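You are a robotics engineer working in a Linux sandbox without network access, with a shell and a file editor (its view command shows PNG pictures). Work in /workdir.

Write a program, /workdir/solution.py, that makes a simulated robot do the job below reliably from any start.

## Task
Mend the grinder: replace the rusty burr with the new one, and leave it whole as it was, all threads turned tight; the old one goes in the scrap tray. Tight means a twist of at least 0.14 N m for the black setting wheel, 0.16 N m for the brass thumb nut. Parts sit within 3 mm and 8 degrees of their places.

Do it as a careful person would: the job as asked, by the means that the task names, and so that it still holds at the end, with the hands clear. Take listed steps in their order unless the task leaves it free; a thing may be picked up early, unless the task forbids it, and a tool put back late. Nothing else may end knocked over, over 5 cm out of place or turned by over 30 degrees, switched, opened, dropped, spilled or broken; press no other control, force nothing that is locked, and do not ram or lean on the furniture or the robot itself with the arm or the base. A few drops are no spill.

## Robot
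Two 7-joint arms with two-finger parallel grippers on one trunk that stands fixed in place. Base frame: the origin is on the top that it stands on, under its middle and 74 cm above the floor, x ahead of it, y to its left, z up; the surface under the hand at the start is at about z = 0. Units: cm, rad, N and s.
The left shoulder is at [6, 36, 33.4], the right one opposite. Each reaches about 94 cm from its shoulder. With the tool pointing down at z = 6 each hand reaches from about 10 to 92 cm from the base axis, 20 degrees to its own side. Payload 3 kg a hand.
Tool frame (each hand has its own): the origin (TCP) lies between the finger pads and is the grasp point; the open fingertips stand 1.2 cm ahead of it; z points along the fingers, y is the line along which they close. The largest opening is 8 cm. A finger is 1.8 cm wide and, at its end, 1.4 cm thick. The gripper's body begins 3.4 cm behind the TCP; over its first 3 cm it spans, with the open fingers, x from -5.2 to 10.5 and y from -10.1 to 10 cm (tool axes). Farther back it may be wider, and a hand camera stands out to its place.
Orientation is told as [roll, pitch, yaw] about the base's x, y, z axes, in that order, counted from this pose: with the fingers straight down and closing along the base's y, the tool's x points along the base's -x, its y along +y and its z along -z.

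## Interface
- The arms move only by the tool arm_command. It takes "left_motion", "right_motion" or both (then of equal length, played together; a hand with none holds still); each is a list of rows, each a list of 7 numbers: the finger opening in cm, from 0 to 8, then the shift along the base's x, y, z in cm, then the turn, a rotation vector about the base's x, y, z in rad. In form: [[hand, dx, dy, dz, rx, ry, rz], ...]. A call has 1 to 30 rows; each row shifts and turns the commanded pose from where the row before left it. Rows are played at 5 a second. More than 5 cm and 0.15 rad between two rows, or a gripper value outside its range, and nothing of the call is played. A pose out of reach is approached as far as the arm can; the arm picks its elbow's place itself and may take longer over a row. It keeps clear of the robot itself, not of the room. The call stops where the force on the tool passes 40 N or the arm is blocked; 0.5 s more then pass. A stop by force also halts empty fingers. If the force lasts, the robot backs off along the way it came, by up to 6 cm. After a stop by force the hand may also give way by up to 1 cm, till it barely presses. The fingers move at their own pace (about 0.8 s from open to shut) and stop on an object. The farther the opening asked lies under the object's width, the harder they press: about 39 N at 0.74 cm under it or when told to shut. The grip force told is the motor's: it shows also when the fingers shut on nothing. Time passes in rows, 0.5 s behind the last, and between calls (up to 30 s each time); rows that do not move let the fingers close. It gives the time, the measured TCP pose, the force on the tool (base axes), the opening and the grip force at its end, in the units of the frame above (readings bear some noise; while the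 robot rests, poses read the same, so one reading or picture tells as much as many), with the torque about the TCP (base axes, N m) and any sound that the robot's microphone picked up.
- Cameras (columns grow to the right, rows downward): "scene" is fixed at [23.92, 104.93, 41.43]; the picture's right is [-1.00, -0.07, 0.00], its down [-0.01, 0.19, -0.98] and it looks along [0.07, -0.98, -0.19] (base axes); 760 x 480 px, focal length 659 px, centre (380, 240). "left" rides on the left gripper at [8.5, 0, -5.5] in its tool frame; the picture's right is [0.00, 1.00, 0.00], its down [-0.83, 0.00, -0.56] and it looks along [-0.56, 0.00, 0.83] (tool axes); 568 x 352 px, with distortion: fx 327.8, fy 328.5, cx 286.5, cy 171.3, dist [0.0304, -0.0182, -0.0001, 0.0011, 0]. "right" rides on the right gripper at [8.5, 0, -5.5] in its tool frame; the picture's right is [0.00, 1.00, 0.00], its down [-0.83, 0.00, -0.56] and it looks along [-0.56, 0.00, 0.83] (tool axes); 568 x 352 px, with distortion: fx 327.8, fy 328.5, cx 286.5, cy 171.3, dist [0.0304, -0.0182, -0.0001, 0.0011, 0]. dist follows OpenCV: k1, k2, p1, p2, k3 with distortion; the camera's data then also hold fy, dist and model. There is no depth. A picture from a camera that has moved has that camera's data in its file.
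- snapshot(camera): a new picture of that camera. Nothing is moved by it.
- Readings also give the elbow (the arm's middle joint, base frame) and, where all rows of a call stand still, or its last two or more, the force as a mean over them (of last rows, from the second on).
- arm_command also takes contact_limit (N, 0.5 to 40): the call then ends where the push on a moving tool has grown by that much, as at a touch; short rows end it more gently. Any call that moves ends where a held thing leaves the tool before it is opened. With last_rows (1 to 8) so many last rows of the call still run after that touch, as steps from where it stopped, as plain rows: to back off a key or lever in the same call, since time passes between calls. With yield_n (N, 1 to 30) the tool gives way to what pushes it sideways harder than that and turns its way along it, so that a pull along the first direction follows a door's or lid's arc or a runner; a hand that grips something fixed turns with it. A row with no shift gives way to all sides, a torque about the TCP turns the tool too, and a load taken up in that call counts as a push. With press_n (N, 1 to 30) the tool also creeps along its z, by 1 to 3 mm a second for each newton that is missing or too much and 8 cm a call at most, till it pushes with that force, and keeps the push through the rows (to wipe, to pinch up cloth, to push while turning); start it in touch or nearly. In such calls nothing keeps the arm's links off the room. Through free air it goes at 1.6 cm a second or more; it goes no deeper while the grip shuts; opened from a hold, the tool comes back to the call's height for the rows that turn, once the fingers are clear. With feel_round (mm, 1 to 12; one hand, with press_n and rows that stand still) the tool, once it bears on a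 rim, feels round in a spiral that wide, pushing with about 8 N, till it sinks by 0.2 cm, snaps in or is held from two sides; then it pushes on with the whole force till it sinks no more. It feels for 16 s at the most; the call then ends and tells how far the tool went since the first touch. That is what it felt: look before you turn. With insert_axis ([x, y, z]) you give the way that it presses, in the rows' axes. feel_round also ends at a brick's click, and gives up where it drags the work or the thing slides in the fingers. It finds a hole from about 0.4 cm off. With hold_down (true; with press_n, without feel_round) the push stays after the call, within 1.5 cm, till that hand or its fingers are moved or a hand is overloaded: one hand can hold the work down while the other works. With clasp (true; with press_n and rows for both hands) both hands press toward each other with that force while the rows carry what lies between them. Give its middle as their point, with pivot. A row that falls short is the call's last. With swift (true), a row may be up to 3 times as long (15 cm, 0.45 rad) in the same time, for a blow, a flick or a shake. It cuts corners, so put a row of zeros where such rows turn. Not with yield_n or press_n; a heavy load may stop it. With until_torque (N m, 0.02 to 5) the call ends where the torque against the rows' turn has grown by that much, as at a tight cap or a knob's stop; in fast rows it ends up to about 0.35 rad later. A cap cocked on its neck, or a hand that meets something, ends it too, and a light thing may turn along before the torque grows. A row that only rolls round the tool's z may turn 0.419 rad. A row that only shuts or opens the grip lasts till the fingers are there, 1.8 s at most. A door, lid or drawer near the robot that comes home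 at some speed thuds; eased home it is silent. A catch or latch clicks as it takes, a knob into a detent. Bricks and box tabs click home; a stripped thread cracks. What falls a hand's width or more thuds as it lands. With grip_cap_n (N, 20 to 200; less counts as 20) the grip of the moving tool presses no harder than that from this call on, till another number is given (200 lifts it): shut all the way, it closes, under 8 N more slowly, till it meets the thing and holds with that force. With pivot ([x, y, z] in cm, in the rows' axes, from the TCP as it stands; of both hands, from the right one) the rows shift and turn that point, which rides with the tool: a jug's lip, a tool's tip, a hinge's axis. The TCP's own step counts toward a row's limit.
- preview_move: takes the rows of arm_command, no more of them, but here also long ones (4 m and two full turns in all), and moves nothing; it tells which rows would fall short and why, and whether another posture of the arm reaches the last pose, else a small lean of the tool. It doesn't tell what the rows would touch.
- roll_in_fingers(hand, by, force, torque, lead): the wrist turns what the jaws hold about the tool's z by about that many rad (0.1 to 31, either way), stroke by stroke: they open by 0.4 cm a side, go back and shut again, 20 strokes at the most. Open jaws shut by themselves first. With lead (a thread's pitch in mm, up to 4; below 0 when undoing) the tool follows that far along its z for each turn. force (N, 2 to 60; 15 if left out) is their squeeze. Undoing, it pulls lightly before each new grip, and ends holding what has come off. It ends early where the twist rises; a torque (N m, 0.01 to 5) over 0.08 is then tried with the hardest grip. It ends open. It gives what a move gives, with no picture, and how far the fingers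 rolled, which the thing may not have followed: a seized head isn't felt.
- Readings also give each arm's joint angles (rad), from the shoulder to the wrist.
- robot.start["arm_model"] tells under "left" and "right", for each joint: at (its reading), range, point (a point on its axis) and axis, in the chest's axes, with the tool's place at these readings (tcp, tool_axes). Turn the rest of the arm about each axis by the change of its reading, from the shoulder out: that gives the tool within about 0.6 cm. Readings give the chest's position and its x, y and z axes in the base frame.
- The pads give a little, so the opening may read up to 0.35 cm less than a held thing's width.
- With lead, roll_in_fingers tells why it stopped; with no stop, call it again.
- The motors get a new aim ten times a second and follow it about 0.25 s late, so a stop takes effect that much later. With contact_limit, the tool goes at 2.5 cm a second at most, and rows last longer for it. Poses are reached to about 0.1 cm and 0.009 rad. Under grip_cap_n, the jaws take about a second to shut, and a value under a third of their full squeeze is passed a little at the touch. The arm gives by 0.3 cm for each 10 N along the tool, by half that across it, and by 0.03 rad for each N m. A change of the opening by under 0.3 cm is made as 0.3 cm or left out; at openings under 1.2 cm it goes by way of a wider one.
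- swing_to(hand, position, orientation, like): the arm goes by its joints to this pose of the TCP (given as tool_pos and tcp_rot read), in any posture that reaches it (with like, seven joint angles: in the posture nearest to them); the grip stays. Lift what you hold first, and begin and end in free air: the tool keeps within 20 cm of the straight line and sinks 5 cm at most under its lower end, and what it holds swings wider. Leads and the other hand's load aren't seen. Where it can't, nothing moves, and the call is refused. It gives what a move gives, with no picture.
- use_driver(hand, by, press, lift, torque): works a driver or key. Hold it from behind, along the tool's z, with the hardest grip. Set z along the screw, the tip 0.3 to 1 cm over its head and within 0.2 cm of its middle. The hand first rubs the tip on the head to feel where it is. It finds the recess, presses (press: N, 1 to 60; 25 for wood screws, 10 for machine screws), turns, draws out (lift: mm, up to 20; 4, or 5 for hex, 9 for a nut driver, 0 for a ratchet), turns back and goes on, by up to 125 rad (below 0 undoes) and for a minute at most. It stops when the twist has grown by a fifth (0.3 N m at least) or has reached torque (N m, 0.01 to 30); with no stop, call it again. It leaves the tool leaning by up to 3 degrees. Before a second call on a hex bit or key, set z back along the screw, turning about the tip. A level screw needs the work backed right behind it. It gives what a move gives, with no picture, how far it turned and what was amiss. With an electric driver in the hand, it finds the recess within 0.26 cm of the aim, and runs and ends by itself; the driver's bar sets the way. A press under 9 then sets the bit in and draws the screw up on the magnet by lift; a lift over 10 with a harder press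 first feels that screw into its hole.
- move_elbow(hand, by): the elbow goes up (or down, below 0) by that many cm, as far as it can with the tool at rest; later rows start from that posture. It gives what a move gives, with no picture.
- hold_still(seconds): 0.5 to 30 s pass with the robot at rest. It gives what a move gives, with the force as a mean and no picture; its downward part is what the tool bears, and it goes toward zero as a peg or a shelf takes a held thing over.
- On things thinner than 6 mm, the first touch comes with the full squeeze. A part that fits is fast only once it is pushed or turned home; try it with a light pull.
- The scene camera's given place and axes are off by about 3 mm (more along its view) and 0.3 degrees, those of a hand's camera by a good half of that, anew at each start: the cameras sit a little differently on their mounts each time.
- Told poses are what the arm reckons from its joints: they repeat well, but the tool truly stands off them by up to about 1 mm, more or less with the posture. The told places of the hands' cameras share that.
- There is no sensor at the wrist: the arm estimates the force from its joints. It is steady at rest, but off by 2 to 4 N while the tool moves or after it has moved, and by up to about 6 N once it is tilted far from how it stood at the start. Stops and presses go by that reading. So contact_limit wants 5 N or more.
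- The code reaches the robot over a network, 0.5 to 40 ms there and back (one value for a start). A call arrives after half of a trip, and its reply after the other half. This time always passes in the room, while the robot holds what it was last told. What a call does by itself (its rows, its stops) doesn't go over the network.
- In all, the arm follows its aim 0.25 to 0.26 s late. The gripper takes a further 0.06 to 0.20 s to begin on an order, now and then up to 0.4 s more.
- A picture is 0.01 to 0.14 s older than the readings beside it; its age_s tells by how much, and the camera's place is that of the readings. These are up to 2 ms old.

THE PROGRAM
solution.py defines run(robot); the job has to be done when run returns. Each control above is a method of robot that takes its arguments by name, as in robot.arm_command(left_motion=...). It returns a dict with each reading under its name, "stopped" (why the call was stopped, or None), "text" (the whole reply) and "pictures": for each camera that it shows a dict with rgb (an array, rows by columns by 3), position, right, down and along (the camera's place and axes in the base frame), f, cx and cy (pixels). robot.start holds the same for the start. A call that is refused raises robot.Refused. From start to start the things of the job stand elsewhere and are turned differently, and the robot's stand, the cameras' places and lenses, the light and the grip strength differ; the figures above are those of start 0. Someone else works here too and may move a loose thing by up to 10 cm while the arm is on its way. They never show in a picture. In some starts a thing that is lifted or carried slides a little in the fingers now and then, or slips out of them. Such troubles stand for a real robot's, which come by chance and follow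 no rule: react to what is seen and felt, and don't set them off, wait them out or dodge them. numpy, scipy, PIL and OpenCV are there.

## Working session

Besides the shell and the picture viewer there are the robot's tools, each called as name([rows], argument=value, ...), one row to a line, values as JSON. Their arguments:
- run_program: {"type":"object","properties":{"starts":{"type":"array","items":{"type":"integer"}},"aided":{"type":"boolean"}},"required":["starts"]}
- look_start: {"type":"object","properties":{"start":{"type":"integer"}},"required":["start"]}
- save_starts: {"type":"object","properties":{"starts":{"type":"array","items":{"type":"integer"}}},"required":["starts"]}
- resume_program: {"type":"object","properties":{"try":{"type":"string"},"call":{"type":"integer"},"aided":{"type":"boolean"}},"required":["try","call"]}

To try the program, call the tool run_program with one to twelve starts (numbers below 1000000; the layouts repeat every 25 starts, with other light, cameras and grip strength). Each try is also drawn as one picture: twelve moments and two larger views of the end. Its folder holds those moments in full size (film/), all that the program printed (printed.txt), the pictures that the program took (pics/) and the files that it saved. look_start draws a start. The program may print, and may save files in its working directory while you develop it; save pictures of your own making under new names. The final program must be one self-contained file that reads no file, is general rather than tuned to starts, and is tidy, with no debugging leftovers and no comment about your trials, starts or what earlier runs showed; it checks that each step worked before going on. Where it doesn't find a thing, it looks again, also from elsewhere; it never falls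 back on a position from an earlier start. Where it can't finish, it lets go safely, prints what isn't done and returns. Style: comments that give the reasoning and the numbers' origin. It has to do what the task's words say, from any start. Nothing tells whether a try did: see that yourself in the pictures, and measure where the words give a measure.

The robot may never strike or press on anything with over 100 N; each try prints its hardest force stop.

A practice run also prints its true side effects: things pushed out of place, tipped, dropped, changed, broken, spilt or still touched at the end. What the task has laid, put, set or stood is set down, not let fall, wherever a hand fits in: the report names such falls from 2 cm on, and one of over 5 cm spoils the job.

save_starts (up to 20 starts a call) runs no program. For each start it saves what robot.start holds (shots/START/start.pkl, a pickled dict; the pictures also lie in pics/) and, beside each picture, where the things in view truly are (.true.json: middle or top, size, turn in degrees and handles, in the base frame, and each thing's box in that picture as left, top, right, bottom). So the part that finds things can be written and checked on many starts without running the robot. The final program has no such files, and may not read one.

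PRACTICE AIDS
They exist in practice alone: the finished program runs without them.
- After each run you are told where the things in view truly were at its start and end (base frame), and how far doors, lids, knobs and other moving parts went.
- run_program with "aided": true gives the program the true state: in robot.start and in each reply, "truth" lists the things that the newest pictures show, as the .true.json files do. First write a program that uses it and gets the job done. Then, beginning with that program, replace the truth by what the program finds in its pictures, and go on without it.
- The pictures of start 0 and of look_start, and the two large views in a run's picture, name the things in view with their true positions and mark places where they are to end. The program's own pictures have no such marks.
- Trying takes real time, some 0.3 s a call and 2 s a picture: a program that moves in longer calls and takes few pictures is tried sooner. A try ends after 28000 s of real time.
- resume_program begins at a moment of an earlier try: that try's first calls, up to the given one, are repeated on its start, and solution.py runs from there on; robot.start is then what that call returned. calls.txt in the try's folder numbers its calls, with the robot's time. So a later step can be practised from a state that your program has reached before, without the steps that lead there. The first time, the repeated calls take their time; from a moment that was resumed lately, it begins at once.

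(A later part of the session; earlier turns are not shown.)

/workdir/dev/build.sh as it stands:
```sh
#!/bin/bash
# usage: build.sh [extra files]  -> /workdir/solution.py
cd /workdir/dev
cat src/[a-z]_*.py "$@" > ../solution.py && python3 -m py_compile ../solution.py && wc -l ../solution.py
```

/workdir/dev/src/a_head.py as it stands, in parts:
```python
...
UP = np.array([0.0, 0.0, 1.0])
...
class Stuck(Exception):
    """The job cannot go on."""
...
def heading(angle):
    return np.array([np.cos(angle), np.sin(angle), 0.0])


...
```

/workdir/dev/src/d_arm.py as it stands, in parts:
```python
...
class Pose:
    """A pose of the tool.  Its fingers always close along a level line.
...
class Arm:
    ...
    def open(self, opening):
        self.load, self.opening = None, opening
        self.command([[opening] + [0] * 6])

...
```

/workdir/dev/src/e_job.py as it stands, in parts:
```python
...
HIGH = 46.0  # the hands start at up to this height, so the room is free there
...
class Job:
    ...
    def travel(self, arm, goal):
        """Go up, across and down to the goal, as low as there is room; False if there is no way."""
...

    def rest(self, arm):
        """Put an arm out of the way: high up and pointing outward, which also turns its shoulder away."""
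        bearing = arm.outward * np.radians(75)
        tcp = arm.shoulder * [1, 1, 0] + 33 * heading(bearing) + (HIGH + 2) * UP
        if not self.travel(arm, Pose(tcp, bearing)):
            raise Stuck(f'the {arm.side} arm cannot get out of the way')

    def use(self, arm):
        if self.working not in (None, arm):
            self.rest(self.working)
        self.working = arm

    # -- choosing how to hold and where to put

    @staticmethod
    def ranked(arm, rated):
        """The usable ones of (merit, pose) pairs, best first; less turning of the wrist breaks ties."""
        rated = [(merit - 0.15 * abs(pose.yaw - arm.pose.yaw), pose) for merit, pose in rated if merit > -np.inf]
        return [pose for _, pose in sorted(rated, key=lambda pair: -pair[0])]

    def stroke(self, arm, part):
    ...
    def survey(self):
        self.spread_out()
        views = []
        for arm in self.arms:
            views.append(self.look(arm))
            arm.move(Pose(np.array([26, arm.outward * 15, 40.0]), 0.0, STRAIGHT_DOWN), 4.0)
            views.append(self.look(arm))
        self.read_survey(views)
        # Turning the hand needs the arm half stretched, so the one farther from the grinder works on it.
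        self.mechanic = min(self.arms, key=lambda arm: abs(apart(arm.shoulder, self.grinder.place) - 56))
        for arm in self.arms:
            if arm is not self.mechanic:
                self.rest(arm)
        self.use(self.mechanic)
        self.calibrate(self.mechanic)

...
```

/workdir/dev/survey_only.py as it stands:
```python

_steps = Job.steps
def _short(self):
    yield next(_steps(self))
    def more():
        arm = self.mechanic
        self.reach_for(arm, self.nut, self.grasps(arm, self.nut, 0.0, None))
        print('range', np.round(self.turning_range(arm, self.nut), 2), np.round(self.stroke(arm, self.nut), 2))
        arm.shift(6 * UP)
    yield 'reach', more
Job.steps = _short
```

```bash
cd /workdir/dev && python3 - <<'E'
s=open('src/e_job.py').read()
a=s.index("    def rest(self, arm):"); b=s.index("    # -- choosing how")
s=s[:a]+'''    def swing(self, arm, stations):
        """Take an empty hand through (bearing in degrees to its own side, reach) stations, high up."""
        for degrees, reach in stations:
            bearing = arm.outward * np.radians(degrees)
            tcp = arm.shoulder * [1, 1, 0] + reach * heading(bearing) + (HIGH + 2) * UP
            if not self.travel(arm, Pose(tcp, bearing)):
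                raise Stuck(f'the {arm.side} arm cannot swing round')

    def rest(self, arm):
        """Swing an arm aside, folded, and unfold it there: that takes shoulder and elbow out of the way."""
        self.swing(arm, [(-15, 30), (112, 30), (112, 44)])

    def use(self, arm):
        if arm is not self.working:
            self.rest(self.working)
            self.swing(arm, [(112, 30), (-15, 30)])
            self.working = arm

'''+s[b:]
s=s.replace("""        self.use(self.mechanic)
        self.calibrate""","""        self.working = self.mechanic
        self.calibrate""")
open('src/e_job.py','w').write(s)
E
./build.sh aid.py survey_only.py; python3 mock.py `seq 0 24` | grep -v " g .*DONE" | tr -s ' ' | tr '\n' ';'
```

```text
1056 ../solution.py
 range [-0.51 4.49] [-0.51 4.49]; range [-4.39 0.61] [-4.39 0.61]; range [-4.36 0.64] [-4.36 0.64]; range [-4.42 0.58] [-4.42 0.58]; range [-4.55 0.45] [-4.55 0.45]; range [-0.26 4.74] [-0.26 4.74]; range [-4.51 0.49] [-4.51 0.49]; range [-0.36 4.64] [-0.36 4.64]; range [-4.54 0.46] [-4.54 0.46]; range [-4.52 0.48] [-4.52 0.48]; range [-0.43 4.57] [-0.43 4.57]; range [-4.51 0.49] [-4.51 0.49]; range [-0.36 4.64] [-0.36 4.64]; range [-0.28 4.72] [-0.28 4.72]; range [-4.61 0.39] [-4.61 0.39]; range [-4.55 0.45] [-4.55 0.45]; range [-4.41 0.59] [-4.41 0.59]; range [-0.36 4.64] [-0.36 4.64]; range [-4.5 0.5] [-4.5 0.5]; range [-0.39 4.61] [-0.39 4.61]; range [-4.63 0.37] [-4.63 0.37]; range [-4.48 0.52] [-4.48 0.52]; range [-4.54 0.46] [-4.54 0.46]; range [-4.57 0.43] [-4.57 0.43]; range [-3.24 -1.54] [-3.24 -1.54];
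```

run_program(starts=[25,26,28,30,33,35,38,39,44,45,49,42], aided=true)

```text
start 25: the program crashed; ended at 9 s after 10 calls; force stops 0; side effects: none; picture: runs/020_start25/film.png
truly, at the start (base frame, cm): grinder body middle [27.8, 21.3, 8.3], turned -150.0 degrees; new burr middle [52.1, 23.2, 1.9], turned -162.0 degrees; brass hopper middle [27.8, 21.3, 10.0], turned -150.0 degrees; crank middle [24.7, 19.5, 16.3], turned -150.0 degrees; black setting wheel middle [27.8, 21.3, 13.7], turned -150.0 degrees; brass thumb nut middle [27.8, 21.3, 16.4], turned -150.0 degrees; scrap top [18.2, -8.4, 0.4], turned -134.0 degrees; coffee maker brew button middle [69.7, -16.6, 37.2], slid to -0.0 (shut 0.0, open 0.3); coffee maker lid middle [78.6, -11.9, 39.9], turned to -0.0 degrees (shut 0.0, open 85.0); capsule coffee maker middle [73.5, -16.9, 28.5], turned 135.0 degrees; coffee maker water tank middle [66.6, -23.9, 27.7], turned 135.0 degrees; spice grinder leaflet middle [56.0, 0.4, 13.3], turned -130.0 degrees
truly, at the end (base frame, cm): grinder body middle [27.8, 21.3, 8.3], turned -150.0 degrees; new burr middle [52.1, 23.2, 1.9], turned -162.0 degrees; brass hopper middle [27.8, 21.3, 10.0], turned -150.0 degrees; crank middle [24.7, 19.5, 16.3], turned -150.0 degrees; black setting wheel middle [27.8, 21.3, 13.7], turned -150.0 degrees; brass thumb nut middle [27.8, 21.3, 16.4], turned -150.0 degrees; rusty burr middle [27.8, 21.3, 9.0], turned -150.0 degrees; scrap top [18.2, -8.4, 0.4], turned -134.0 degrees; scrap tray middle [18.2, -8.4, 1.1], turned -134.0 degrees; capsule coffee maker socket switch middle [60.3, -39.3, 30.9], turned to 9.0 degrees (shut -9.0, open 9.0); coffee maker water tank middle [66.6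, -23.9, 27.7], turned 135.0 degrees; coffee maker brew button middle [69.7, -16.6, 37.2], slid to -0.0 (shut 0.0, open 0.3)
truly, parts that move: coffee maker brew button slides from 0 (shut) to 3 (open) mm: -0 at the start, -0 to -0 on the way, -0 at the end; coffee maker lid turns from 0 (shut) to 85 (open) degrees: -0 at the start, -0 to -0 on the way, -0 at the end; capsule coffee maker socket switch turns from -9 (shut) to 9 (open) degrees: 9 at the start, 9 to 9 on the way, 9 at the end
Traceback (most recent call last):
  File "solution.py", line 1037, in run
    step()
    ~~~~^^
  File "solution.py", line 883, in survey
    self.read_survey(views)
    ~~~~~~~~~~~~~~~~^^^^^^^
  File "solution.py", line 987, in read_survey
    for t in (self.grinder, self.tray, self.board, self.new): self.place_true(t)
                                                              ~~~~~~~~~~~~~~~^^^
  File "solution.py", line 982, in place_true
    c, yaw, tilt = true_pose(thing)
    ^^^^^^^^^^^^
TypeError: cannot unpack non-iterable NoneType object

start 26: the program ran to its end; ended at 50 s after 47 calls; force stops 0; side effects: none; picture: runs/020_start26/film.png
truly, at the start (base frame, cm): grinder body middle [27.5, -7.2, 8.3], turned -39.0 degrees; new burr middle [11.5, 5.5, 1.9], turned -62.0 degrees; brass hopper middle [27.5, -7.2, 10.0], turned -39.0 degrees; crank middle [30.4, -9.5, 16.3], turned -39.0 degrees; black setting wheel middle [27.5, -7.2, 13.7], turned -39.0 degrees; brass thumb nut middle [27.5, -7.2, 16.4], turned -39.0 degrees; scrap top [53.4, -27.3, 0.4], turned -39.0 degrees; coffee maker brew button middle [59.0, 27.2, 37.2], slid to -0.0 (shut 0.0, open 0.3); coffee maker water tank middle [66.3, 24.2, 27.7], turned -135.0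 degrees; coffee maker power button middle [63.3, 31.5, 37.2], slid to -0.0 (shut 0.0, open 0.3); coffee maker lid middle [54.4, 36.2, 39.9], turned to -0.0 degrees (shut 0.0, open 85.0); spice grinder leaflet middle [51.6, 3.9, 13.3], turned -42.0 degrees; capsule coffee maker middle [59.4, 31.1, 28.5], turned -135.0 degrees; scrap tray middle [53.4, -27.3, 1.1], turned -39.0 degrees; capsule coffee maker socket switch middle [81.7, 17.8, 30.9], turned to 9.0 degrees (shut -9.0, open 9.0); capsule coffee maker plug middle [83.0, 20.2, 27.5], turned -135.0 degrees
truly, at the end (base frame, cm): grinder body middle [27.5, -7.2, 8.3], turned -39.0 degrees; new burr middle [11.5, 5.5, 1.9], turned -62.0 degrees; brass hopper middle [27.5, -7.2, 10.0], turned -39.0 degrees; crank middle [30.4, -9.5, 16.3], turned -39.0 degrees; black setting wheel middle [27.5, -7.2, 13.7], turned -39.0 degrees; brass thumb nut middle [27.5, -7.2, 16.4], turned -39.0 degrees; rusty burr middle [27.5, -7.2, 9.0], turned -39.0 degrees; scrap top [53.4, -27.3, 0.4], turned -39.0 degrees; spice grinder leaflet middle [51.6, 3.9, 13.3], turned -42.0 degrees; spares board middle [11.5, 5.5, 0.5], turned -62.0 degrees; scrap tray middle [53.4, -27.3, 1.1], turned -39.0 degrees
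truly, parts that move: coffee maker brew button slides from 0 (shut) to 3 (open) mm: -0 at the start, -0 to -0 on the way, -0 at the end; coffee maker power button slides from 0 (shut) to 3 (open) mm: -0 at the start, -0 to -0 on the way, -0 at the end; coffee maker lid turns from 0 (shut) to 85 (open) degrees: -0 at the start, -0 to -0 on the way, -0 at the end; capsule coffee maker socket switch turns from -9 (shut) to 9 (open) degrees: 9 at the start, 9 to 9 on the way, 9 at the end
find the things ok t=42 call 34 l
range [-4.39  0.61] [-4.39  0.61]
reach ok t=50 call 47 l
DONE cpu 1

start 28: the program ran to its end; ended at 49 s after 47 calls; force stops 0; side effects: none; picture: runs/020_start28/film.png
truly, at the start (base frame, cm): grinder body middle [25.0, -4.4, 8.3], turned -97.0 degrees; new burr middle [9.8, 8.4, 1.9], turned -47.0 degrees; brass hopper middle [25.0, -4.4, 10.0], turned -97.0 degrees; crank middle [24.5, -8.1, 16.3], turned -97.0 degrees; black setting wheel middle [25.0, -4.4, 13.7], turned -97.0 degrees; brass thumb nut middle [25.0, -4.4, 16.4], turned -97.0 degrees; scrap top [52.8, -26.1, 0.4], turned -43.0 degrees; coffee maker brew button middle [59.0, 27.2, 37.2], slid to -0.0 (shut 0.0, open 0.3); coffee maker power button middle [63.3, 31.5, 37.2], slid to -0.0 (shut 0.0, open 0.3); coffee maker lid middle [54.4, 36.2, 39.9], turned to -0.0 degrees (shut 0.0, open 85.0); coffee maker water tank middle [66.3, 24.2, 27.7], turned -135.0 degrees; capsule coffee maker middle [59.4, 31.1, 28.5], turned -135.0 degrees; spice grinder leaflet middle [53.8, 1.3, 13.3], turned -40.0 degrees; capsule coffee maker plug middle [83.0, 20.2, 27.5], turned -135.0 degrees; capsule coffee maker cord middle [78.0, 20.0, 18.9]; scrap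 tray middle [52.8, -26.1, 1.1], turned -43.0 degrees
truly, at the end (base frame, cm): grinder body middle [25.0, -4.4, 8.3], turned -97.0 degrees; new burr middle [9.8, 8.4, 1.9], turned -47.0 degrees; brass hopper middle [25.0, -4.4, 10.0], turned -97.0 degrees; crank middle [24.5, -8.1, 16.3], turned -97.0 degrees; black setting wheel middle [25.0, -4.4, 13.7], turned -97.0 degrees; brass thumb nut middle [25.0, -4.4, 16.4], turned -97.0 degrees; rusty burr middle [25.0, -4.4, 9.0], turned -97.0 degrees; scrap top [52.8, -26.1, 0.4], turned -43.0 degrees; spares board middle [12.6, 9.7, 0.5], turned -23.0 degrees; spice grinder leaflet middle [53.8, 1.3, 13.3], turned -40.0 degrees; scrap tray middle [52.8, -26.1, 1.1], turned -43.0 degrees
truly, parts that move: coffee maker brew button slides from 0 (shut) to 3 (open) mm: -0 at the start, -0 to -0 on the way, -0 at the end; coffee maker power button slides from 0 (shut) to 3 (open) mm: -0 at the start, -0 to -0 on the way, -0 at the end; coffee maker lid turns from 0 (shut) to 85 (open) degrees: -0 at the start, -0 to -0 on the way, -0 at the end
find the things ok t=40 call 34 l
range [-4.42  0.58] [-4.42  0.58]
reach ok t=49 call 47 l
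DONE cpu 1

start 30: the program ran to its end; ended at 40 s after 64 calls; force stops 0; side effects: none; picture: runs/020_start30/film.png
truly, at the start (base frame, cm): grinder body middle [11.9, 15.6, 8.3], turned -116.0 degrees; new burr middle [31.6, 32.9, 1.9], turned 3.0 degrees; brass hopper middle [11.9, 15.6, 10.0], turned -116.0 degrees; crank middle [10.4, 12.3, 16.3], turned -116.0 degrees; black setting wheel middle [11.9, 15.6, 13.7], turned -116.0 degrees; brass thumb nut middle [11.9, 15.6, 16.4], turned -116.0 degrees; rusty burr middle [11.9, 15.6, 9.0], turned -116.0 degrees; scrap top [31.9, -22.7, 0.4], turned -89.0 degrees; spice grinder leaflet middle [55.0, 3.0, 13.3], turned -89.0 degrees; coffee maker water tank middle [79.0, 5.2, 27.7], turned 180.0 degrees; capsule coffee maker middle [79.0, 15.0, 28.5], turned 180.0 degrees; mild coffee capsule middle [75.7, 44.2, 18.8], turned 179.0 degrees; mild coffee capsule middle [75.6, 40.4, 18.8], turned 179.0 degrees; dark coffee capsule middle [79.5, 44.2, 18.8], turned 179.0 degrees; capsule coffee maker cord middle [84.3, -6.0, 18.9]; capsule tray middle [79.0, 42.0, 18.3], turned 180.0 degrees
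truly, at the end (base frame, cm): grinder body middle [11.9, 15.6, 8.3], turned -116.0 degrees; new burr middle [31.6, 32.9, 1.9], turned 3.0 degrees; brass hopper middle [11.9, 15.6, 10.0], turned -116.0 degrees; crank middle [10.4, 12.3, 16.3], turned -116.0 degrees; black setting wheel middle [11.9, 15.6, 13.7], turned -116.0 degrees; brass thumb nut middle [11.9, 15.6, 16.4], turned -116.0 degrees; rusty burr middle [11.9, 15.6, 9.0], turned -116.0 degrees; scrap top [31.9, -22.7, 0.4], turned -89.0 degrees; spares board middle [29.4, 32.7, 0.5], turned -124.0 degrees
 the arm would meet the other arm; short by 0.0 cm and 0.175 rad; another posture of the arm reaches th
   preview 33 find the things row 7, 8, 9, 10, 11, 12, 13, 14, 15, 16 (row 7: the arm would meet the other arm; short by 0.0 cm and 0.175 rad; another posture of the arm reaches th
   preview 38 find the things row 14, 15, 16, 17, 18, 19 (row 14: the arm would meet the other arm; short by 0.0 cm and 0.087 rad; no clear posture reaches the last pose from here;
   preview 39 find the things row 15, 16, 17, 18, 19, 20 (row 15: the arm would meet the other arm; short by 0.0 cm and 0.087 rad; no clear posture reaches the last pose from here;
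   preview 40 find the things row 14, 15, 16, 17, 18, 19 (row 14: the arm would meet the other arm; short by 0.0 cm and 0.087 rad; no clear posture reaches the last pose from here;
   preview 41 find the things row 21 (row 21: the arm would meet the other arm; short by 2.4 cm and 0.07 rad; no clear posture reaches the last pose from here; it does with the too
   preview 42 find the things row 13, 14, 15, 16, 17, 18, 19 (row 13: the arm would meet the other arm; short by 0.0 cm and 0.07 rad; no clear posture reaches the last pose from he
   preview 43 find the things row 14, 15, 16, 17, 18, 19, 20 (row 14: the arm would meet the other arm; short by 0.0 cm and 0.07 rad; no clear posture reaches the last pose from he
find the things ok t=28 call 43 r
   preview 45 reach row 14, 15, 16, 17, 18, 19 (row 14: the arm would meet the other arm; short by 0.0 cm and 0.087 rad; no clear posture reaches the last pose from here;
   preview 46 reach row 15, 16, 17, 18, 19, 20 (row 15: the arm would meet the other arm; short by 0.0 cm and 0.087 rad; no clear posture reaches the last pose from here;
   preview 47 reach row 14, 15, 16, 17, 18, 19 (row 14: the arm would meet the other arm; short by 0.0 cm and 0.087 rad; no clear posture reaches the last pose from here;
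   preview 48 reach row 21 (row 21: the arm would meet the other arm; short by 2.4 cm and 0.07 rad; no clear posture reaches the last pose from here; it does with the too
   preview 49 reach row 13, 14, 15, 16, 17, 18, 19 (row 13: the arm would meet the other arm; short by 0.0 cm and 0.07 rad; no clear posture reaches the last pose from he
   preview 50 reach row 14, 15, 16, 17, 18, 19, 20 (row 14: the arm would meet the other arm; short by 0.0 cm and 0.07 rad; no clear posture reaches the last pose from he
range [-0.26  4.74] [-0.26  4.74]
reach ok t=40 call 64 r
DONE cpu 2

start 33: the program crashed; ended at 9 s after 10 calls; force stops 0; side effects: none; picture: runs/020_start33/film.png
truly, at the start (base frame, cm): grinder body middle [21.8, -12.5, 8.3], turned -96.0 degrees; new burr middle [12.2, 6.3, 1.9], turned -78.0 degrees; brass hopper middle [21.8, -12.5, 10.0], turned -96.0 degrees; crank middle [21.4, -16.1, 16.3], turned -96.0 degrees; black setting wheel middle [21.8, -12.5, 13.7], turned -96.0 degrees; brass thumb nut middle [21.8, -12.5, 16.4], turned -96.0 degrees; scrap top [52.8, -33.7, 0.4], turned -43.0 degrees; coffee maker brew button middle [59.0, 20.1, 37.2], slid to -0.0 (shut 0.0, open 0.3); coffee maker water tank middle [66.3, 17.1, 27.7], turned -135.0 degrees; coffee maker lid middle [54.3, 29.1, 39.9], turned to -0.0 degrees (shut 0.0, open 85.0); capsule coffee maker middle [59.4, 24.0, 28.5], turned -135.0 degrees; spice grinder leaflet middle [47.4, 0.8, 13.3], turned -48.0 degrees; capsule coffee maker socket switch middle [81.7, 10.7, 30.9], turned to 9.0 degrees (shut -9.0, open 9.0); capsule coffee maker plug middle [83.0, 13.1, 27.5], turned -135.0 degrees; capsule coffee maker cord middle [78.0, 12.9, 18.9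]
truly, at the end (base frame, cm): grinder body middle [21.8, -12.5, 8.3], turned -96.0 degrees; new burr middle [12.2, 6.3, 1.9], turned -78.0 degrees; brass hopper middle [21.8, -12.5, 10.0], turned -96.0 degrees; crank middle [21.4, -16.1, 16.3], turned -96.0 degrees; black setting wheel middle [21.8, -12.5, 13.7], turned -96.0 degrees; brass thumb nut middle [21.8, -12.5, 16.4], turned -96.0 degrees; rusty burr middle [21.8, -12.5, 9.0], turned -96.0 degrees; scrap top [52.8, -33.7, 0.4], turned -43.0 degrees; coffee maker lid middle [54.3, 29.1, 39.9], turned to -0.0 degrees (shut 0.0, open 85.0); coffee maker brew button middle [59.0, 20.1, 37.2], slid to -0.0 (shut 0.0, open 0.3); mild coffee capsule middle [39.1, 39.6, 18.8], turned -136.0 degrees; mild coffee capsule middle [36.4, 42.3, 18.8], turned -136.0 degrees; capsule coffee maker middle [59.4, 24.0, 28.5], turned -135.0 degrees; dark coffee capsule middle [41.7, 42.4, 18.8], turned -135.0 degrees; capsule tray middle [40.3, 43.1, 18.3], turned -135.0 degrees; dark coffee capsule middle [39.1, 45.0, 18.8], turned -136.0 degrees
truly, parts that move: coffee maker brew button slides from 0 (shut) to 3 (open) mm: -0 at the start, -0 to -0 on the way, -0 at the end; coffee maker lid turns from 0 (shut) to 85 (open) degrees: -0 at the start, -0 to -0 on the way, -0 at the end; capsule coffee maker socket switch turns from -9 (shut) to 9 (open) degrees: 9 at the start, 9 to 9 on the way, 9 at the end
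Traceback (most recent call last):
  File "solution.py", line 1037, in run
    step()
    ~~~~^^
  File "solution.py", line 883, in survey
    self.read_survey(views)
    ~~~~~~~~~~~~~~~~^^^^^^^
  File "solution.py", line 987, in read_survey
    for t in (self.grinder, self.tray, self.board, self.new): self.place_true(t)
                                                              ~~~~~~~~~~~~~~~^^^
  File "solution.py", line 982, in place_true
    c, yaw, tilt = true_pose(thing)
    ^^^^^^^^^^^^
TypeError: cannot unpack non-iterable NoneType object

start 35: the program ran to its end; ended at 38 s after 59 calls; force stops 0; side effects: none; picture: runs/020_start35/film.png
truly, at the start (base frame, cm): grinder body middle [22.4, 20.1, 8.3], turned -57.0 degrees; new burr middle [41.5, 36.8, 1.9], turned 155.0 degrees; brass hopper middle [22.4, 20.1, 10.0], turned -57.0 degrees; crank middle [24.4, 17.0, 16.3], turned -57.0 degrees; black setting wheel middle [22.4, 20.1, 13.7], turned -57.0 degrees; brass thumb nut middle [22.4, 20.1, 16.4], turned -57.0 degrees; scrap top [37.7, -19.0, 0.4], turned -94.0 degrees; spice grinder leaflet middle [59.2, 15.2, 13.3], turned -99.0 degrees; coffee maker brew button middle [81.0, 17.5, 37.2], slid to -0.0 (shut 0.0, open 0.3); spares board middle [38.7, 35.0, 0.5], turned -98.0 degrees; coffee maker water tank middle [84.0, 10.2, 27.7], turned 180.0 degrees; mild coffee capsule middle [80.7, 49.2, 18.8], turned 179.0 degrees; mild coffee capsule middle [80.6, 45.4, 18.8], turned 179.0 degrees; scrap tray middle [37.7, -19.0, 1.1], turned -94.0 degrees
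truly, at the end (base frame, cm): grinder body middle [22.4, 20.1, 8.3], turned -57.0 degrees; new burr middle [41.5, 36.8, 1.9], turned 155.0 degrees; brass hopper middle [22.4, 20.1, 10.0], turned -57.0 degrees; crank middle [24.4, 17.0, 16.3], turned -57.0 degrees; black setting wheel middle [22.4, 20.1, 13.7], turned -57.0 degrees; brass thumb nut middle [22.4, 20.1, 16.4], turned -57.0 degrees; rusty burr middle [22.4, 20.1, 9.0], turned -57.0 degrees; scrap top [37.7, -19.0, 0.4], turned -94.0 degrees; spares board middle [38.7, 35.0, 0.5], turned -98.0 degrees; spice grinder leaflet middle [59.2, 15.2, 13.3], turned -99.0 degrees
truly, parts that move: coffee maker brew button slides from 0 (shut) to 3 (open) mm: -0 at the start, -0 to -0 on the way, -0 at the end
ches the last pose from here; it does with 
   preview 26 find the things row 19, 20, 21 (row 19: the arm would meet the other arm; short by 3.3 cm and 0.0 rad; no clear posture reaches the last pose from here; it does with 
   preview 27 find the things row 21, 22, 23 (row 21: the arm would meet the other arm; short by 3.3 cm and 0.0 rad; no clear posture reaches the last pose from here; it does with 
   preview 28 find the things row 15, 16, 17 (row 15: the arm would meet the other arm; short by 3.2 cm and 0.0 rad; no clear posture reaches the last pose from here; it does with 
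   preview 29 find the things row 20, 21, 22 (row 20: the arm would meet the other arm; short by 3.2 cm and 0.0 rad; no clear posture reaches the last pose from here; it does with 
   preview 30 find the things row 20 (row 20: the arm would meet the other arm; short by 6.5 cm and 0.0 rad; no clear posture reaches the last pose from here; it does with the tool
   preview 31 find the things row 24 (row 24: the arm would meet the other arm; short by 6.5 cm and 0.0 rad; no clear posture reaches the last pose from here; it does with the tool
   preview 32 find the things row 24 (row 24: the arm would meet the other arm; short by 6.5 cm and 0.0 rad; no clear posture reaches the last pose from here; it does with the tool
   preview 33 find the things row 20 (row 20: the arm would meet the other arm; short by 6.5 cm and 0.0 rad; no clear posture reaches the last pose from here; it does with the tool
   preview 34 find the things row 20 (row 20: the arm would meet the other arm; short by 6.4 cm and 0.0 rad; no clear posture reaches the last pose from here; it does with the tool
   preview 35 find the things row 24 (row 24: the arm would meet the other arm; short by 6.4 cm and 0.0 rad; no clear posture reaches the last pose from here; it does with the tool
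   preview 40 find the things row 8, 9, 10, 11, 12, 13, 14, 15, 16, 17, 18, 19 (row 8: the arm would meet the other arm; short by 0.0 cm and 0.087 rad; another posture of the arm r
   preview 41 find the things row 9, 10, 11, 12, 13, 14, 15, 16, 17, 18, 19, 20 (row 9: the arm would meet the other arm; short by 0.0 cm and 0.087 rad; another posture of the arm 
   preview 42 find the things row 8, 9, 10, 11, 12, 13, 14, 15, 16, 17, 18, 19 (row 8: the arm would meet the other arm; short by 0.0 cm and 0.087 rad; another posture of the arm r
find the things ok t=30 call 46 r
range [-0.43  4.57] [-0.43  4.57]
reach ok t=38 call 59 r
DONE cpu 2

start 38: the program ran to its end; ended at 39 s after 74 calls; force stops 0; side effects: none; picture: runs/020_start38/film.png
truly, at the start (base frame, cm): grinder body middle [13.2, 16.3, 8.3], turned -138.0 degrees; new burr middle [36.5, 33.0, 1.9], turned 69.0 degrees; brass hopper middle [13.2, 16.3, 10.0], turned -138.0 degrees; crank middle [10.5, 13.9, 16.3], turned -138.0 degrees; black setting wheel middle [13.2, 16.3, 13.7], turned -138.0 degrees; brass thumb nut middle [13.2, 16.3, 16.4], turned -138.0 degrees; rusty burr middle [13.2, 16.3, 9.0], turned -138.0 degrees; scrap top [33.5, -21.4, 0.4], turned -87.0 degrees; coffee maker water tank middle [79.0, 5.2, 27.7], turned 180.0 degrees; mild coffee capsule middle [75.6, 40.4, 18.8], turned 179.0 degrees; mild coffee capsule middle [75.7, 44.2, 18.8], turned 179.0 degrees; spares board middle [33.9, 32.7, 0.5], turned -104.0 degrees; spice grinder leaflet middle [56.4, 5.7, 13.3], turned -90.0 degrees; capsule coffee maker middle [79.0, 15.0, 28.5], turned 180.0 degrees; dark coffee capsule middle [79.5, 40.5, 18.8], turned 180.0 degrees; capsule tray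 middle [79.0, 42.0, 18.3], turned 180.0 degrees
truly, at the end (base frame, cm): grinder body middle [13.2, 16.3, 8.3], turned -138.0 degrees; new burr middle [36.5, 33.0, 1.9], turned 69.0 degrees; brass hopper middle [13.2, 16.3, 10.0], turned -138.0 degrees; crank middle [10.5, 13.9, 16.3], turned -138.0 degrees; black setting wheel middle [13.2, 16.3, 13.7], turned -138.0 degrees; brass thumb nut middle [13.2, 16.3, 16.4], turned -138.0 degrees; rusty burr middle [13.2, 16.3, 9.0], turned -138.0 degrees; scrap top [33.5, -21.4, 0.4], turned -87.0 degrees; spares board middle [33.9, 32.7, 0.5], turned -104.0 degrees
 clear posture reaches the last pose from he
   preview 47 reach row 13, 14, 15, 16, 17, 18, 19 (row 13: the arm would meet the other arm; short by 0.0 cm and 0.14 rad; no clear posture reaches the last pose from he
   preview 48 reach row 21 (row 21: the arm would meet the other arm; short by 1.6 cm and 0.052 rad; no clear posture reaches the last pose from here; it does with the to
   preview 49 reach row 12, 13, 14, 15, 16, 17, 18, 19 (row 12: the arm would meet the other arm; short by 0.0 cm and 0.14 rad; no clear posture reaches the last pose fro
   preview 50 reach row 13, 14, 15, 16, 17, 18, 19, 20 (row 13: the arm would meet the other arm; short by 0.0 cm and 0.14 rad; no clear posture reaches the last pose fro
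   preview 63 reach row 14, 15, 16, 17, 18, 19, 20, 21, 22, 23, 24, 25, 26, 27 (row 14: the arm would meet the other arm; short by 0.0 cm and 0.105 rad; another posture o
   preview 64 reach row 14, 15, 16, 17, 18, 19, 20, 21, 22, 23, 24, 25, 26 (row 14: the arm would meet the other arm; short by 0.0 cm and 0.087 rad; another posture of th
   preview 65 reach row 14, 15, 16, 17, 18, 19, 20, 21, 22, 23, 24 (row 14: the arm would meet the other arm; short by 0.0 cm and 0.122 rad; another posture of the arm re
   preview 66 reach row 14, 15, 16, 17, 18, 19, 20, 21, 22, 23 (row 14: the arm would meet the other arm; short by 0.0 cm and 0.087 rad; another posture of the arm reache
   preview 67 reach row 14, 15, 16, 17, 18, 19, 20, 21, 22 (row 14: the arm would meet the other arm; short by 0.0 cm and 0.052 rad; another posture of the arm reaches th
   preview 68 reach row 14, 15, 16, 17, 18, 19, 20 (row 14: the arm would meet the other arm; short by 0.0 cm and 0.087 rad; no clear posture reaches the last pose from h
   preview 69 reach row 14, 15, 16, 17, 18, 19 (row 14: the arm would meet the other arm; short by 0.0 cm and 0.052 rad; no clear posture reaches the last pose from here;
   preview 70 reach row 14, 15, 16, 17 (row 14: the arm would meet the other arm; short by 0.0 cm and 0.105 rad; another posture of the arm reaches the last pose)
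   preview 71 reach row 14, 15, 16 (row 14: the arm would meet the other arm; short by 0.0 cm and 0.052 rad; no clear posture reaches the last pose from here; it does wit
   preview 72 reach row 14 (row 14: the arm would meet the other arm; short by 0.0 cm and 0.122 rad; no clear posture reaches the last pose from here; it does with the to
range [-0.28  2.72] [-0.28  4.72]
reach ok t=39 call 74 r
DONE cpu 2

start 39: the program crashed; ended at 9 s after 10 calls; force stops 0; side effects: none; picture: runs/020_start39/film.png
truly, at the start (base frame, cm): grinder body middle [18.8, -15.8, 8.3], turned -1.0 degrees; new burr middle [17.6, 0.9, 1.9], turned 30.0 degrees; brass hopper middle [18.8, -15.8, 10.0], turned -1.0 degrees; crank middle [22.4, -15.9, 16.3], turned -1.0 degrees; black setting wheel middle [18.8, -15.8, 13.7], turned -1.0 degrees; brass thumb nut middle [18.8, -15.8, 16.4], turned -1.0 degrees; scrap top [52.3, -34.4, 0.4], turned -49.0 degrees; coffee maker brew button middle [59.0, 20.2, 37.2], slid to -0.0 (shut 0.0, open 0.3); coffee maker water tank middle [66.3, 17.1, 27.7], turned -135.0 degrees; spice grinder leaflet middle [51.5, -2.9, 13.3], turned -54.0 degrees; coffee maker power button middle [63.3, 24.4, 37.2], slid to -0.0 (shut 0.0, open 0.3); capsule coffee maker middle [59.4, 24.0, 28.5], turned -135.0 degrees; coffee maker lid middle [54.3, 29.1, 39.9], turned to -0.0 degrees (shut 0.0, open 85.0); capsule coffee maker cord middle [78.0, 12.9, 18.9]
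truly, at the end (base frame, cm): grinder body middle [18.8, -15.8, 8.3], turned -1.0 degrees; new burr middle [17.6, 0.9, 1.9], turned 30.0 degrees; brass hopper middle [18.8, -15.8, 10.0], turned -1.0 degrees; crank middle [22.4, -15.9, 16.3], turned -1.0 degrees; black setting wheel middle [18.8, -15.8, 13.7], turned -1.0 degrees; brass thumb nut middle [18.8, -15.8, 16.4], turned -1.0 degrees; rusty burr middle [18.8, -15.8, 9.0], turned -1.0 degrees; scrap top [52.3, -34.4, 0.4], turned -49.0 degrees; coffee maker lid middle [54.3, 29.1, 39.9], turned to -0.0 degrees (shut 0.0, open 85.0); coffee maker brew button middle [59.0, 20.2, 37.2], slid to -0.0 (shut 0.0, open 0.3); mild coffee capsule middle [39.1, 39.6, 18.8], turned -136.0 degrees; mild coffee capsule middle [36.4, 42.4, 18.8], turned -136.0 degrees; capsule coffee maker middle [59.4, 24.0, 28.5], turned -135.0 degrees; coffee maker power button middle [63.3, 24.4, 37.2], slid to -0.0 (shut 0.0, open 0.3); capsule tray middle [40.3, 43.1, 18.3], turned -135.0 degrees; dark coffee capsule middle [39.1, 45.0, 18.8], turned -136.0 degrees
truly, parts that move: coffee maker brew button slides from 0 (shut) to 3 (open) mm: -0 at the start, -0 to -0 on the way, -0 at the end; coffee maker power button slides from 0 (shut) to 3 (open) mm: -0 at the start, -0 to -0 on the way, -0 at the end; coffee maker lid turns from 0 (shut) to 85 (open) degrees: -0 at the start, -0 to -0 on the way, -0 at the end
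Traceback (most recent call last):
  File "solution.py", line 1037, in run
    step()
    ~~~~^^
  File "solution.py", line 883, in survey
    self.read_survey(views)
    ~~~~~~~~~~~~~~~~^^^^^^^
  File "solution.py", line 987, in read_survey
    for t in (self.grinder, self.tray, self.board, self.new): self.place_true(t)
                                                              ~~~~~~~~~~~~~~~^^^
  File "solution.py", line 982, in place_true
    c, yaw, tilt = true_pose(thing)
    ^^^^^^^^^^^^
TypeError: cannot unpack non-iterable NoneType object

start 44: the program ran to its end; ended at 39 s after 79 calls; force stops 0; side effects: none; picture: runs/020_start44/film.png
truly, at the start (base frame, cm): grinder body middle [20.4, 20.7, 8.3], turned -87.0 degrees; new burr middle [38.3, 40.1, 1.9], turned -75.0 degrees; brass hopper middle [20.4, 20.7, 10.0], turned -87.0 degrees; crank middle [20.6, 17.1, 16.3], turned -87.0 degrees; black setting wheel middle [20.4, 20.7, 13.7], turned -87.0 degrees; brass thumb nut middle [20.4, 20.7, 16.4], turned -87.0 degrees; scrap top [38.8, -17.0, 0.4], turned -94.0 degrees; coffee maker brew button middle [81.0, 17.5, 37.2], slid to -0.0 (shut 0.0, open 0.3); spares board middle [38.3, 40.1, 0.5], turned -75.0 degrees; coffee maker water tank middle [84.0, 10.2, 27.7], turned 180.0 degrees; spice grinder leaflet middle [59.9, 15.5, 13.3], turned -97.0 degrees; coffee maker lid middle [84.0, 27.1, 39.9], turned to -0.0 degrees (shut 0.0, open 85.0); capsule coffee maker middle [84.0, 20.0, 28.5], turned 180.0 degrees
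truly, at the end (base frame, cm): grinder body middle [20.4, 20.7, 8.3], turned -87.0 degrees; new burr middle [38.3, 40.1, 1.9], turned -75.0 degrees; brass hopper middle [20.4, 20.7, 10.0], turned -87.0 degrees; crank middle [20.6, 17.1, 16.3], turned -87.0 degrees; black setting wheel middle [20.4, 20.7, 13.7], turned -87.0 degrees; brass thumb nut middle [20.4, 20.7, 16.4], turned -87.0 degrees; rusty burr middle [20.4, 20.7, 9.0], turned -87.0 degrees; scrap top [38.8, -17.0, 0.4], turned -94.0 degrees; spares board middle [38.3, 40.1, 0.5], turned -75.0 degrees; spice grinder leaflet middle [59.9, 15.5, 13.3], turned -97.0 degrees
truly, parts that move: coffee maker brew button slides from 0 (shut) to 3 (open) mm: -0 at the start, -0 to -0 on the way, -0 at the end; coffee maker lid turns from 0 (shut) to 85 (open) degrees: -0 at the start, -0 to -0 on the way, -0 at the end
(row 8: the arm would meet the other arm; short by 0.0 cm and 0.1
   preview 65 reach row 8, 9, 10, 11, 12, 13, 14, 15, 16, 17, 18, 19, 20, 21, 22, 23, 24, 25, 26 (row 8: the arm would meet the other arm; short by 0.0 cm and 0.122 rad; 
   preview 66 reach row 8, 9, 10, 11, 12, 13, 14, 15, 16, 17, 18, 19, 20, 21, 22, 23, 24, 25 (row 8: the arm would meet the other arm; short by 0.0 cm and 0.105 rad; anot
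   preview 67 reach row 8, 9, 10, 11, 12, 13, 14, 15, 16, 17, 18, 19, 20, 21, 22, 23 (row 8: the arm would meet the other arm; short by 0.0 cm and 0.14 rad; another postu
   preview 68 reach row 8, 9, 10, 11, 12, 13, 14, 15, 16, 17, 18, 19, 20, 21, 22 (row 8: the arm would meet the other arm; short by 0.0 cm and 0.122 rad; another posture 
   preview 69 reach row 8, 9, 10, 11, 12, 13, 14, 15, 16, 17, 18, 19, 20 (row 8: the arm would meet the other arm; short by 0.0 cm and 0.14 rad; another posture of the ar
   preview 70 reach row 8, 9, 10, 11, 12, 13, 14, 15, 16, 17, 18, 19 (row 8: the arm would meet the other arm; short by 0.0 cm and 0.122 rad; another posture of the arm r
   preview 71 reach row 8, 9, 10, 11, 12, 13, 14, 15, 16, 17, 18 (row 8: the arm would meet the other arm; short by 0.0 cm and 0.087 rad; another posture of the arm reach
   preview 72 reach row 8, 9, 10, 11, 12, 13, 14, 15, 16 (row 8: the arm would meet the other arm; short by 0.0 cm and 0.122 rad; another posture of the arm reaches the l
   preview 73 reach row 8, 9, 10, 11, 12, 13, 14, 15 (row 8: the arm would meet the other arm; short by 0.0 cm and 0.087 rad; another posture of the arm reaches the last 
   preview 74 reach row 8, 9, 10, 11, 12, 13 (row 8: the arm would meet the other arm; short by 0.0 cm and 0.122 rad; another posture of the arm reaches the last pose)
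   preview 75 reach row 8, 9, 10, 11, 12 (row 8: the arm would meet the other arm; short by 0.0 cm and 0.087 rad; another posture of the arm reaches the last pose)
   preview 76 reach row 8, 9, 10 (row 8: the arm would meet the other arm; short by 0.0 cm and 0.14 rad; no clear posture reaches the last pose from here; it does with th
   preview 77 reach row 8, 9 (row 8: the arm would meet the other arm; short by 0.0 cm and 0.087 rad; no clear posture reaches the last pose from here; it does with the t
range [-0.39  0.61] [-0.39  4.61]
   call 79 reach right hand out of reach, approached as far as the arm can row 3 (row 3: the arm would meet the other arm; short by 2.0 cm and 0.0 rad)
reach ok t=39 call 79 r
DONE cpu 2

start 45: the program ran to its end; ended at 34 s after 82 calls; force stops 0; side effects: none; picture: runs/020_start45/film.png
truly, at the start (base frame, cm): grinder body middle [17.8, -16.2, 8.3], turned -85.0 degrees; new burr middle [9.2, 8.1, 1.9], turned 47.0 degrees; brass hopper middle [17.8, -16.2, 10.0], turned -85.0 degrees; crank middle [18.1, -19.8, 16.3], turned -85.0 degrees; black setting wheel middle [17.8, -16.2, 13.7], turned -85.0 degrees; brass thumb nut middle [17.8, -16.2, 16.4], turned -85.0 degrees; scrap top [52.3, -25.9, 0.4], turned -55.0 degrees; coffee maker brew button middle [59.0, 27.2, 37.2], slid to -0.0 (shut 0.0, open 0.3); spice grinder leaflet middle [51.8, 3.1, 13.3], turned -47.0 degrees; coffee maker water tank middle [66.3, 24.2, 27.7], turned -135.0 degrees; capsule coffee maker middle [59.4, 31.1, 28.5], turned -135.0 degrees; coffee maker lid middle [54.4, 36.2, 39.9], turned to -0.0 degrees (shut 0.0, open 85.0); capsule coffee maker socket switch middle [81.7, 17.8, 30.9], turned to 9.0 degrees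 (shut -9.0, open 9.0); scrap tray middle [52.3, -25.9, 1.1], turned -55.0 degrees; capsule coffee maker cord middle [78.0, 20.0, 18.9]; capsule coffee maker plug middle [83.0, 20.2, 27.5], turned -135.0 degrees
truly, at the end (base frame, cm): grinder body middle [17.8, -16.2, 8.3], turned -85.0 degrees; new burr middle [9.2, 8.1, 1.9], turned 47.0 degrees; brass hopper middle [17.8, -16.2, 10.0], turned -85.0 degrees; crank middle [18.1, -19.8, 16.3], turned -85.0 degrees; black setting wheel middle [17.8, -16.2, 13.7], turned -85.0 degrees; brass thumb nut middle [17.8, -16.2, 16.4], turned -85.0 degrees; rusty burr middle [17.8, -16.2, 9.0], turned -85.0 degrees; scrap top [52.3, -25.9, 0.4], turned -55.0 degrees; spares board middle [12.6, 6.9, 0.5], turned -58.0 degrees; spice grinder leaflet middle [51.8, 3.1, 13.3], turned -47.0 degrees; scrap tray middle [52.3, -25.9, 1.1], turned -55.0 degrees
truly, parts that move: coffee maker brew button slides from 0 (shut) to 3 (open) mm: -0 at the start, -0 to -0 on the way, -0 at the end; coffee maker lid turns from 0 (shut) to 85 (open) degrees: -0 at the start, -0 to -0 on the way, -0 at the end; capsule coffee maker socket switch turns from -9 (shut) to 9 (open) degrees: 9 at the start, 9 to 9 on the way, 9 at the end
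5, 26, 27, 28 (row 4: the arm would meet the other arm; short by 0.
   preview 57 reach row 3, 4, 5, 6, 7, 8, 9, 10, 11, 12, 13, 14, 15 (row 3: the arm would meet the other arm; short by 0.0 cm and 0.279 rad; no clear posture reaches the 
   preview 58 reach row 2, 3, 4, 5, 6, 7, 8, 9, 10, 11, 12, 13, 14, 15 (row 2: the arm would meet the other arm; short by 0.0 cm and 0.14 rad; no clear posture reaches th
   preview 59 reach row 5, 6, 7, 8, 9, 10, 11, 12, 13, 14, 15, 16, 17, 18, 19 (row 5: the arm would meet the other arm; short by 0.0 cm and 0.14 rad; another posture of t
   preview 60 reach row 6, 7, 8, 9, 10, 11, 12, 13, 14, 15, 16, 17, 18, 19, 20 (row 6: the arm would meet the other arm; short by 0.0 cm and 0.14 rad; another posture of 
   preview 61 reach row 5, 6, 7, 8, 9, 10, 11, 12, 13, 14, 15, 16, 17, 18, 19 (row 5: the arm would meet the other arm; short by 0.0 cm and 0.14 rad; another posture of t
   preview 62 reach row 4, 5, 6, 7, 8, 9, 10, 11, 12, 13, 14, 15, 16, 17, 18, 19 (row 4: the arm would meet the other arm; short by 0.0 cm and 0.14 rad; another posture o
   preview 63 reach row 5, 6, 7, 8, 9, 10, 11, 12, 13, 14, 15, 16, 17, 18, 19, 20 (row 5: the arm would meet the other arm; short by 0.0 cm and 0.14 rad; another posture 
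   preview 64 reach row 4, 5, 6, 7, 8, 9, 10, 11, 12, 13, 14, 15, 16, 17, 18, 19 (row 4: the arm would meet the other arm; short by 0.0 cm and 0.14 rad; another posture o
   preview 65 reach row 5, 6, 7, 8, 9, 10 (row 5: the arm would meet the other arm; short by 0.0 cm and 0.14 rad; another posture of the arm reaches the last pose)
   preview 66 reach row 6, 7, 8, 9, 10, 11 (row 6: the arm would meet the other arm; short by 0.0 cm and 0.14 rad; another posture of the arm reaches the last pose)
   preview 67 reach row 5, 6, 7, 8, 9, 10 (row 5: the arm would meet the other arm; short by 0.0 cm and 0.14 rad; another posture of the arm reaches the last pose)
   preview 68 reach row 4, 5, 6, 7, 8, 9, 10 (row 4: the arm would meet the other arm; short by 0.0 cm and 0.14 rad; another posture of the arm reaches the last pose)
   preview 69 reach row 5, 6, 7, 8, 9, 10, 11 (row 5: the arm would meet the other arm; short by 0.0 cm and 0.14 rad; another posture of the arm reaches the last pose)
   preview 70 reach row 4, 5, 6, 7, 8, 9, 10 (row 4: the arm would meet the other arm; short by 0.0 cm and 0.14 rad; another posture of the arm reaches the last pose)
range [-4.63  0.37] [-4.63  0.37]
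reach ok t=34 call 82 l
DONE cpu 4

start 49: the program crashed; ended at 11 s after 10 calls; force stops 0; side effects: none; picture: runs/020_start49/film.png
truly, at the start (base frame, cm): grinder body middle [18.9, -23.8, 8.3], turned -47.0 degrees; new burr middle [17.3, 6.5, 1.9], turned 90.0 degrees; brass hopper middle [18.9, -23.8, 10.0], turned -47.0 degrees; crank middle [21.4, -26.4, 16.3], turned -47.0 degrees; black setting wheel middle [18.9, -23.8, 13.7], turned -47.0 degrees; brass thumb nut middle [18.9, -23.8, 16.4], turned -47.0 degrees; scrap top [51.6, -32.7, 0.4], turned -44.0 degrees; coffee maker brew button middle [59.0, 20.1, 37.2], slid to -0.0 (shut 0.0, open 0.3); coffee maker water tank middle [66.3, 17.1, 27.7], turned -135.0 degrees; spice grinder leaflet middle [55.2, -7.1, 13.3], turned -51.0 degrees; capsule coffee maker middle [59.4, 24.0, 28.5], turned -135.0 degrees; coffee maker lid middle [54.3, 29.1, 39.9], turned to -0.0 degrees (shut 0.0, open 85.0); capsule coffee maker cord middle [78.0, 12.9, 18.9]; capsule coffee maker plug middle [83.0, 13.1, 27.5], turned -135.0 degrees; frother jug middle [74.2, 33.2, 26.0], turned 45.0 degrees
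truly, at the end (base frame, cm): grinder body middle [18.9, -23.8, 8.3], turned -47.0 degrees; new burr middle [17.3, 6.5, 1.9], turned 90.0 degrees; brass hopper middle [18.9, -23.8, 10.0], turned -47.0 degrees; crank middle [21.4, -26.4, 16.3], turned -47.0 degrees; black setting wheel middle [18.9, -23.8, 13.7], turned -47.0 degrees; brass thumb nut middle [18.9, -23.8, 16.4], turned -47.0 degrees; rusty burr middle [18.9, -23.8, 9.0], turned -47.0 degrees; coffee maker lid middle [54.3, 29.1, 39.9], turned to -0.0 degrees (shut 0.0, open 85.0); coffee maker brew button middle [59.0, 20.1, 37.2], slid to -0.0 (shut 0.0, open 0.3); mild coffee capsule middle [39.1, 39.6, 18.8], turned -136.0 degrees; mild coffee capsule middle [36.4, 42.3, 18.8], turned -136.0 degrees; capsule coffee maker middle [59.4, 24.0, 28.5], turned -135.0 degrees; capsule tray middle [40.3, 43.1, 18.3], turned -135.0 degrees; dark coffee capsule middle [39.1, 45.0, 18.8], turned -136.0 degrees; spares board middle [15.5, 4.2, 0.5], turned -18.0 degrees; coffee maker water tank middle [66.3, 17.1, 27.7], turned -135.0 degrees
truly, parts that move: coffee maker brew button slides from 0 (shut) to 3 (open) mm: -0 at the start, -0 to -0 on the way, -0 at the end; coffee maker lid turns from 0 (shut) to 85 (open) degrees: -0 at the start, -0 to -0 on the way, -0 at the end
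Traceback (most recent call last):
  File "solution.py", line 1037, in run
    step()
    ~~~~^^
  File "solution.py", line 883, in survey
    self.read_survey(views)
    ~~~~~~~~~~~~~~~~^^^^^^^
  File "solution.py", line 987, in read_survey
    for t in (self.grinder, self.tray, self.board, self.new): self.place_true(t)
                                                              ~~~~~~~~~~~~~~~^^^
  File "solution.py", line 982, in place_true
    c, yaw, tilt = true_pose(thing)
    ^^^^^^^^^^^^
TypeError: cannot unpack non-iterable NoneType object

start 42: the program ran to its end; ended at 47 s after 56 calls; force stops 0; side effects: none; picture: runs/020_start42/film.png
truly, at the start (base frame, cm): grinder body middle [17.1, 14.0, 8.3], turned -59.0 degrees; new burr middle [34.5, 27.1, 1.9], turned -100.0 degrees; brass hopper middle [17.1, 14.0, 10.0], turned -59.0 degrees; crank middle [19.0, 10.9, 16.3], turned -59.0 degrees; black setting wheel middle [17.1, 14.0, 13.7], turned -59.0 degrees; brass thumb nut middle [17.1, 14.0, 16.4], turned -59.0 degrees; rusty burr middle [17.1, 14.0, 9.0], turned -59.0 degrees; scrap top [37.0, -25.7, 0.4], turned -92.0 degrees; coffee maker water tank middle [84.0, 0.2, 27.7], turned 180.0 degrees; spice grinder leaflet middle [59.9, 1.1, 13.3], turned -95.0 degrees; capsule coffee maker cord middle [89.3, -11.0, 18.9]; capsule coffee maker middle [84.0, 10.0, 28.5], turned 180.0 degrees; mild coffee capsule middle [80.6, 35.4, 18.8], turned 179.0 degrees; mild coffee capsule middle [80.7, 39.2, 18.8], turned 179.0 degrees; dark coffee capsule middle [84.5, 39.2, 18.8], turned 179.0 degrees; dark coffee capsule middle [84.5, 35.5, 18.8], turned 180.0 degrees
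truly, at the end (base frame, cm): grinder body middle [17.1, 14.0, 8.3], turned -59.0 degrees; new burr middle [34.5, 27.1, 1.9], turned -100.0 degrees; brass hopper middle [17.1, 14.0, 10.0], turned -59.0 degrees; crank middle [19.0, 10.9, 16.3], turned -59.0 degrees; black setting wheel middle [17.1, 14.0, 13.7], turned -59.0 degrees; brass thumb nut middle [17.1, 14.0, 16.4], turned -59.0 degrees; rusty burr middle [17.1, 14.0, 9.0], turned -59.0 degrees; scrap top [37.0, -25.7, 0.4], turned -92.0 degrees; spares board middle [34.5, 27.1, 0.5], turned -100.0 degrees
   preview 18 find the things row 14, 15 (row 14: the arm would meet the other arm; short by 0.4 cm and 0.0 rad; no clear posture reaches the last pose from here; it does with the 
   preview 19 find the things row 17, 18 (row 17: the arm would meet the other arm; short by 0.4 cm and 0.0 rad; no clear posture reaches the last pose from here; it does with the 
   preview 20 find the things row 17, 18 (row 17: the arm would meet the other arm; short by 0.4 cm and 0.0 rad; no clear posture reaches the last pose from here; it does with the 
   preview 21 find the things row 15, 16 (row 15: the arm would meet the other arm; short by 0.4 cm and 0.0 rad; no clear posture reaches the last pose from here; it does with the 
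   preview 22 find the things row 15, 16 (row 15: the arm would meet the other arm; short by 0.5 cm and 0.0 rad; no clear posture reaches the last pose from here; it does with the 
   preview 23 find the things row 17, 18 (row 17: the arm would meet the other arm; short by 0.5 cm and 0.0 rad; no clear posture reaches the last pose from here; it does with the 
   preview 28 find the things row 9, 10, 11, 12, 13, 14, 15 (row 9: the arm would meet the other arm; short by 0.0 cm and 0.122 rad; another posture of the arm reaches the last pos
   preview 29 find the things row 10, 11, 12, 13, 14, 15, 16 (row 10: the arm would meet the other arm; short by 0.0 cm and 0.122 rad; another posture of the arm reaches the last p
   preview 30 find the things row 10, 11, 12, 13, 14, 15, 16 (row 10: the arm would meet the other arm; short by 0.0 cm and 0.262 rad; another posture of the arm reaches the last p
   preview 39 find the things row 13, 14, 15, 16, 17, 18, 19 (row 13: the arm would meet the other arm; short by 0.0 cm and 0.122 rad; another posture of the arm reaches the last p
   preview 40 find the things row 14, 15, 16, 17, 18, 19, 20 (row 14: the arm would meet the other arm; short by 0.0 cm and 0.122 rad; another posture of the arm reaches the last p
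   preview 41 find the things row 13, 14, 15, 16, 17, 18, 19 (row 13: the arm would meet the other arm; short by 0.0 cm and 0.122 rad; another posture of the arm reaches the last p
find the things ok t=40 call 45 r
range [-0.36  4.64] [-0.36  4.64]
reach ok t=47 call 56 r
DONE cpu 2
```

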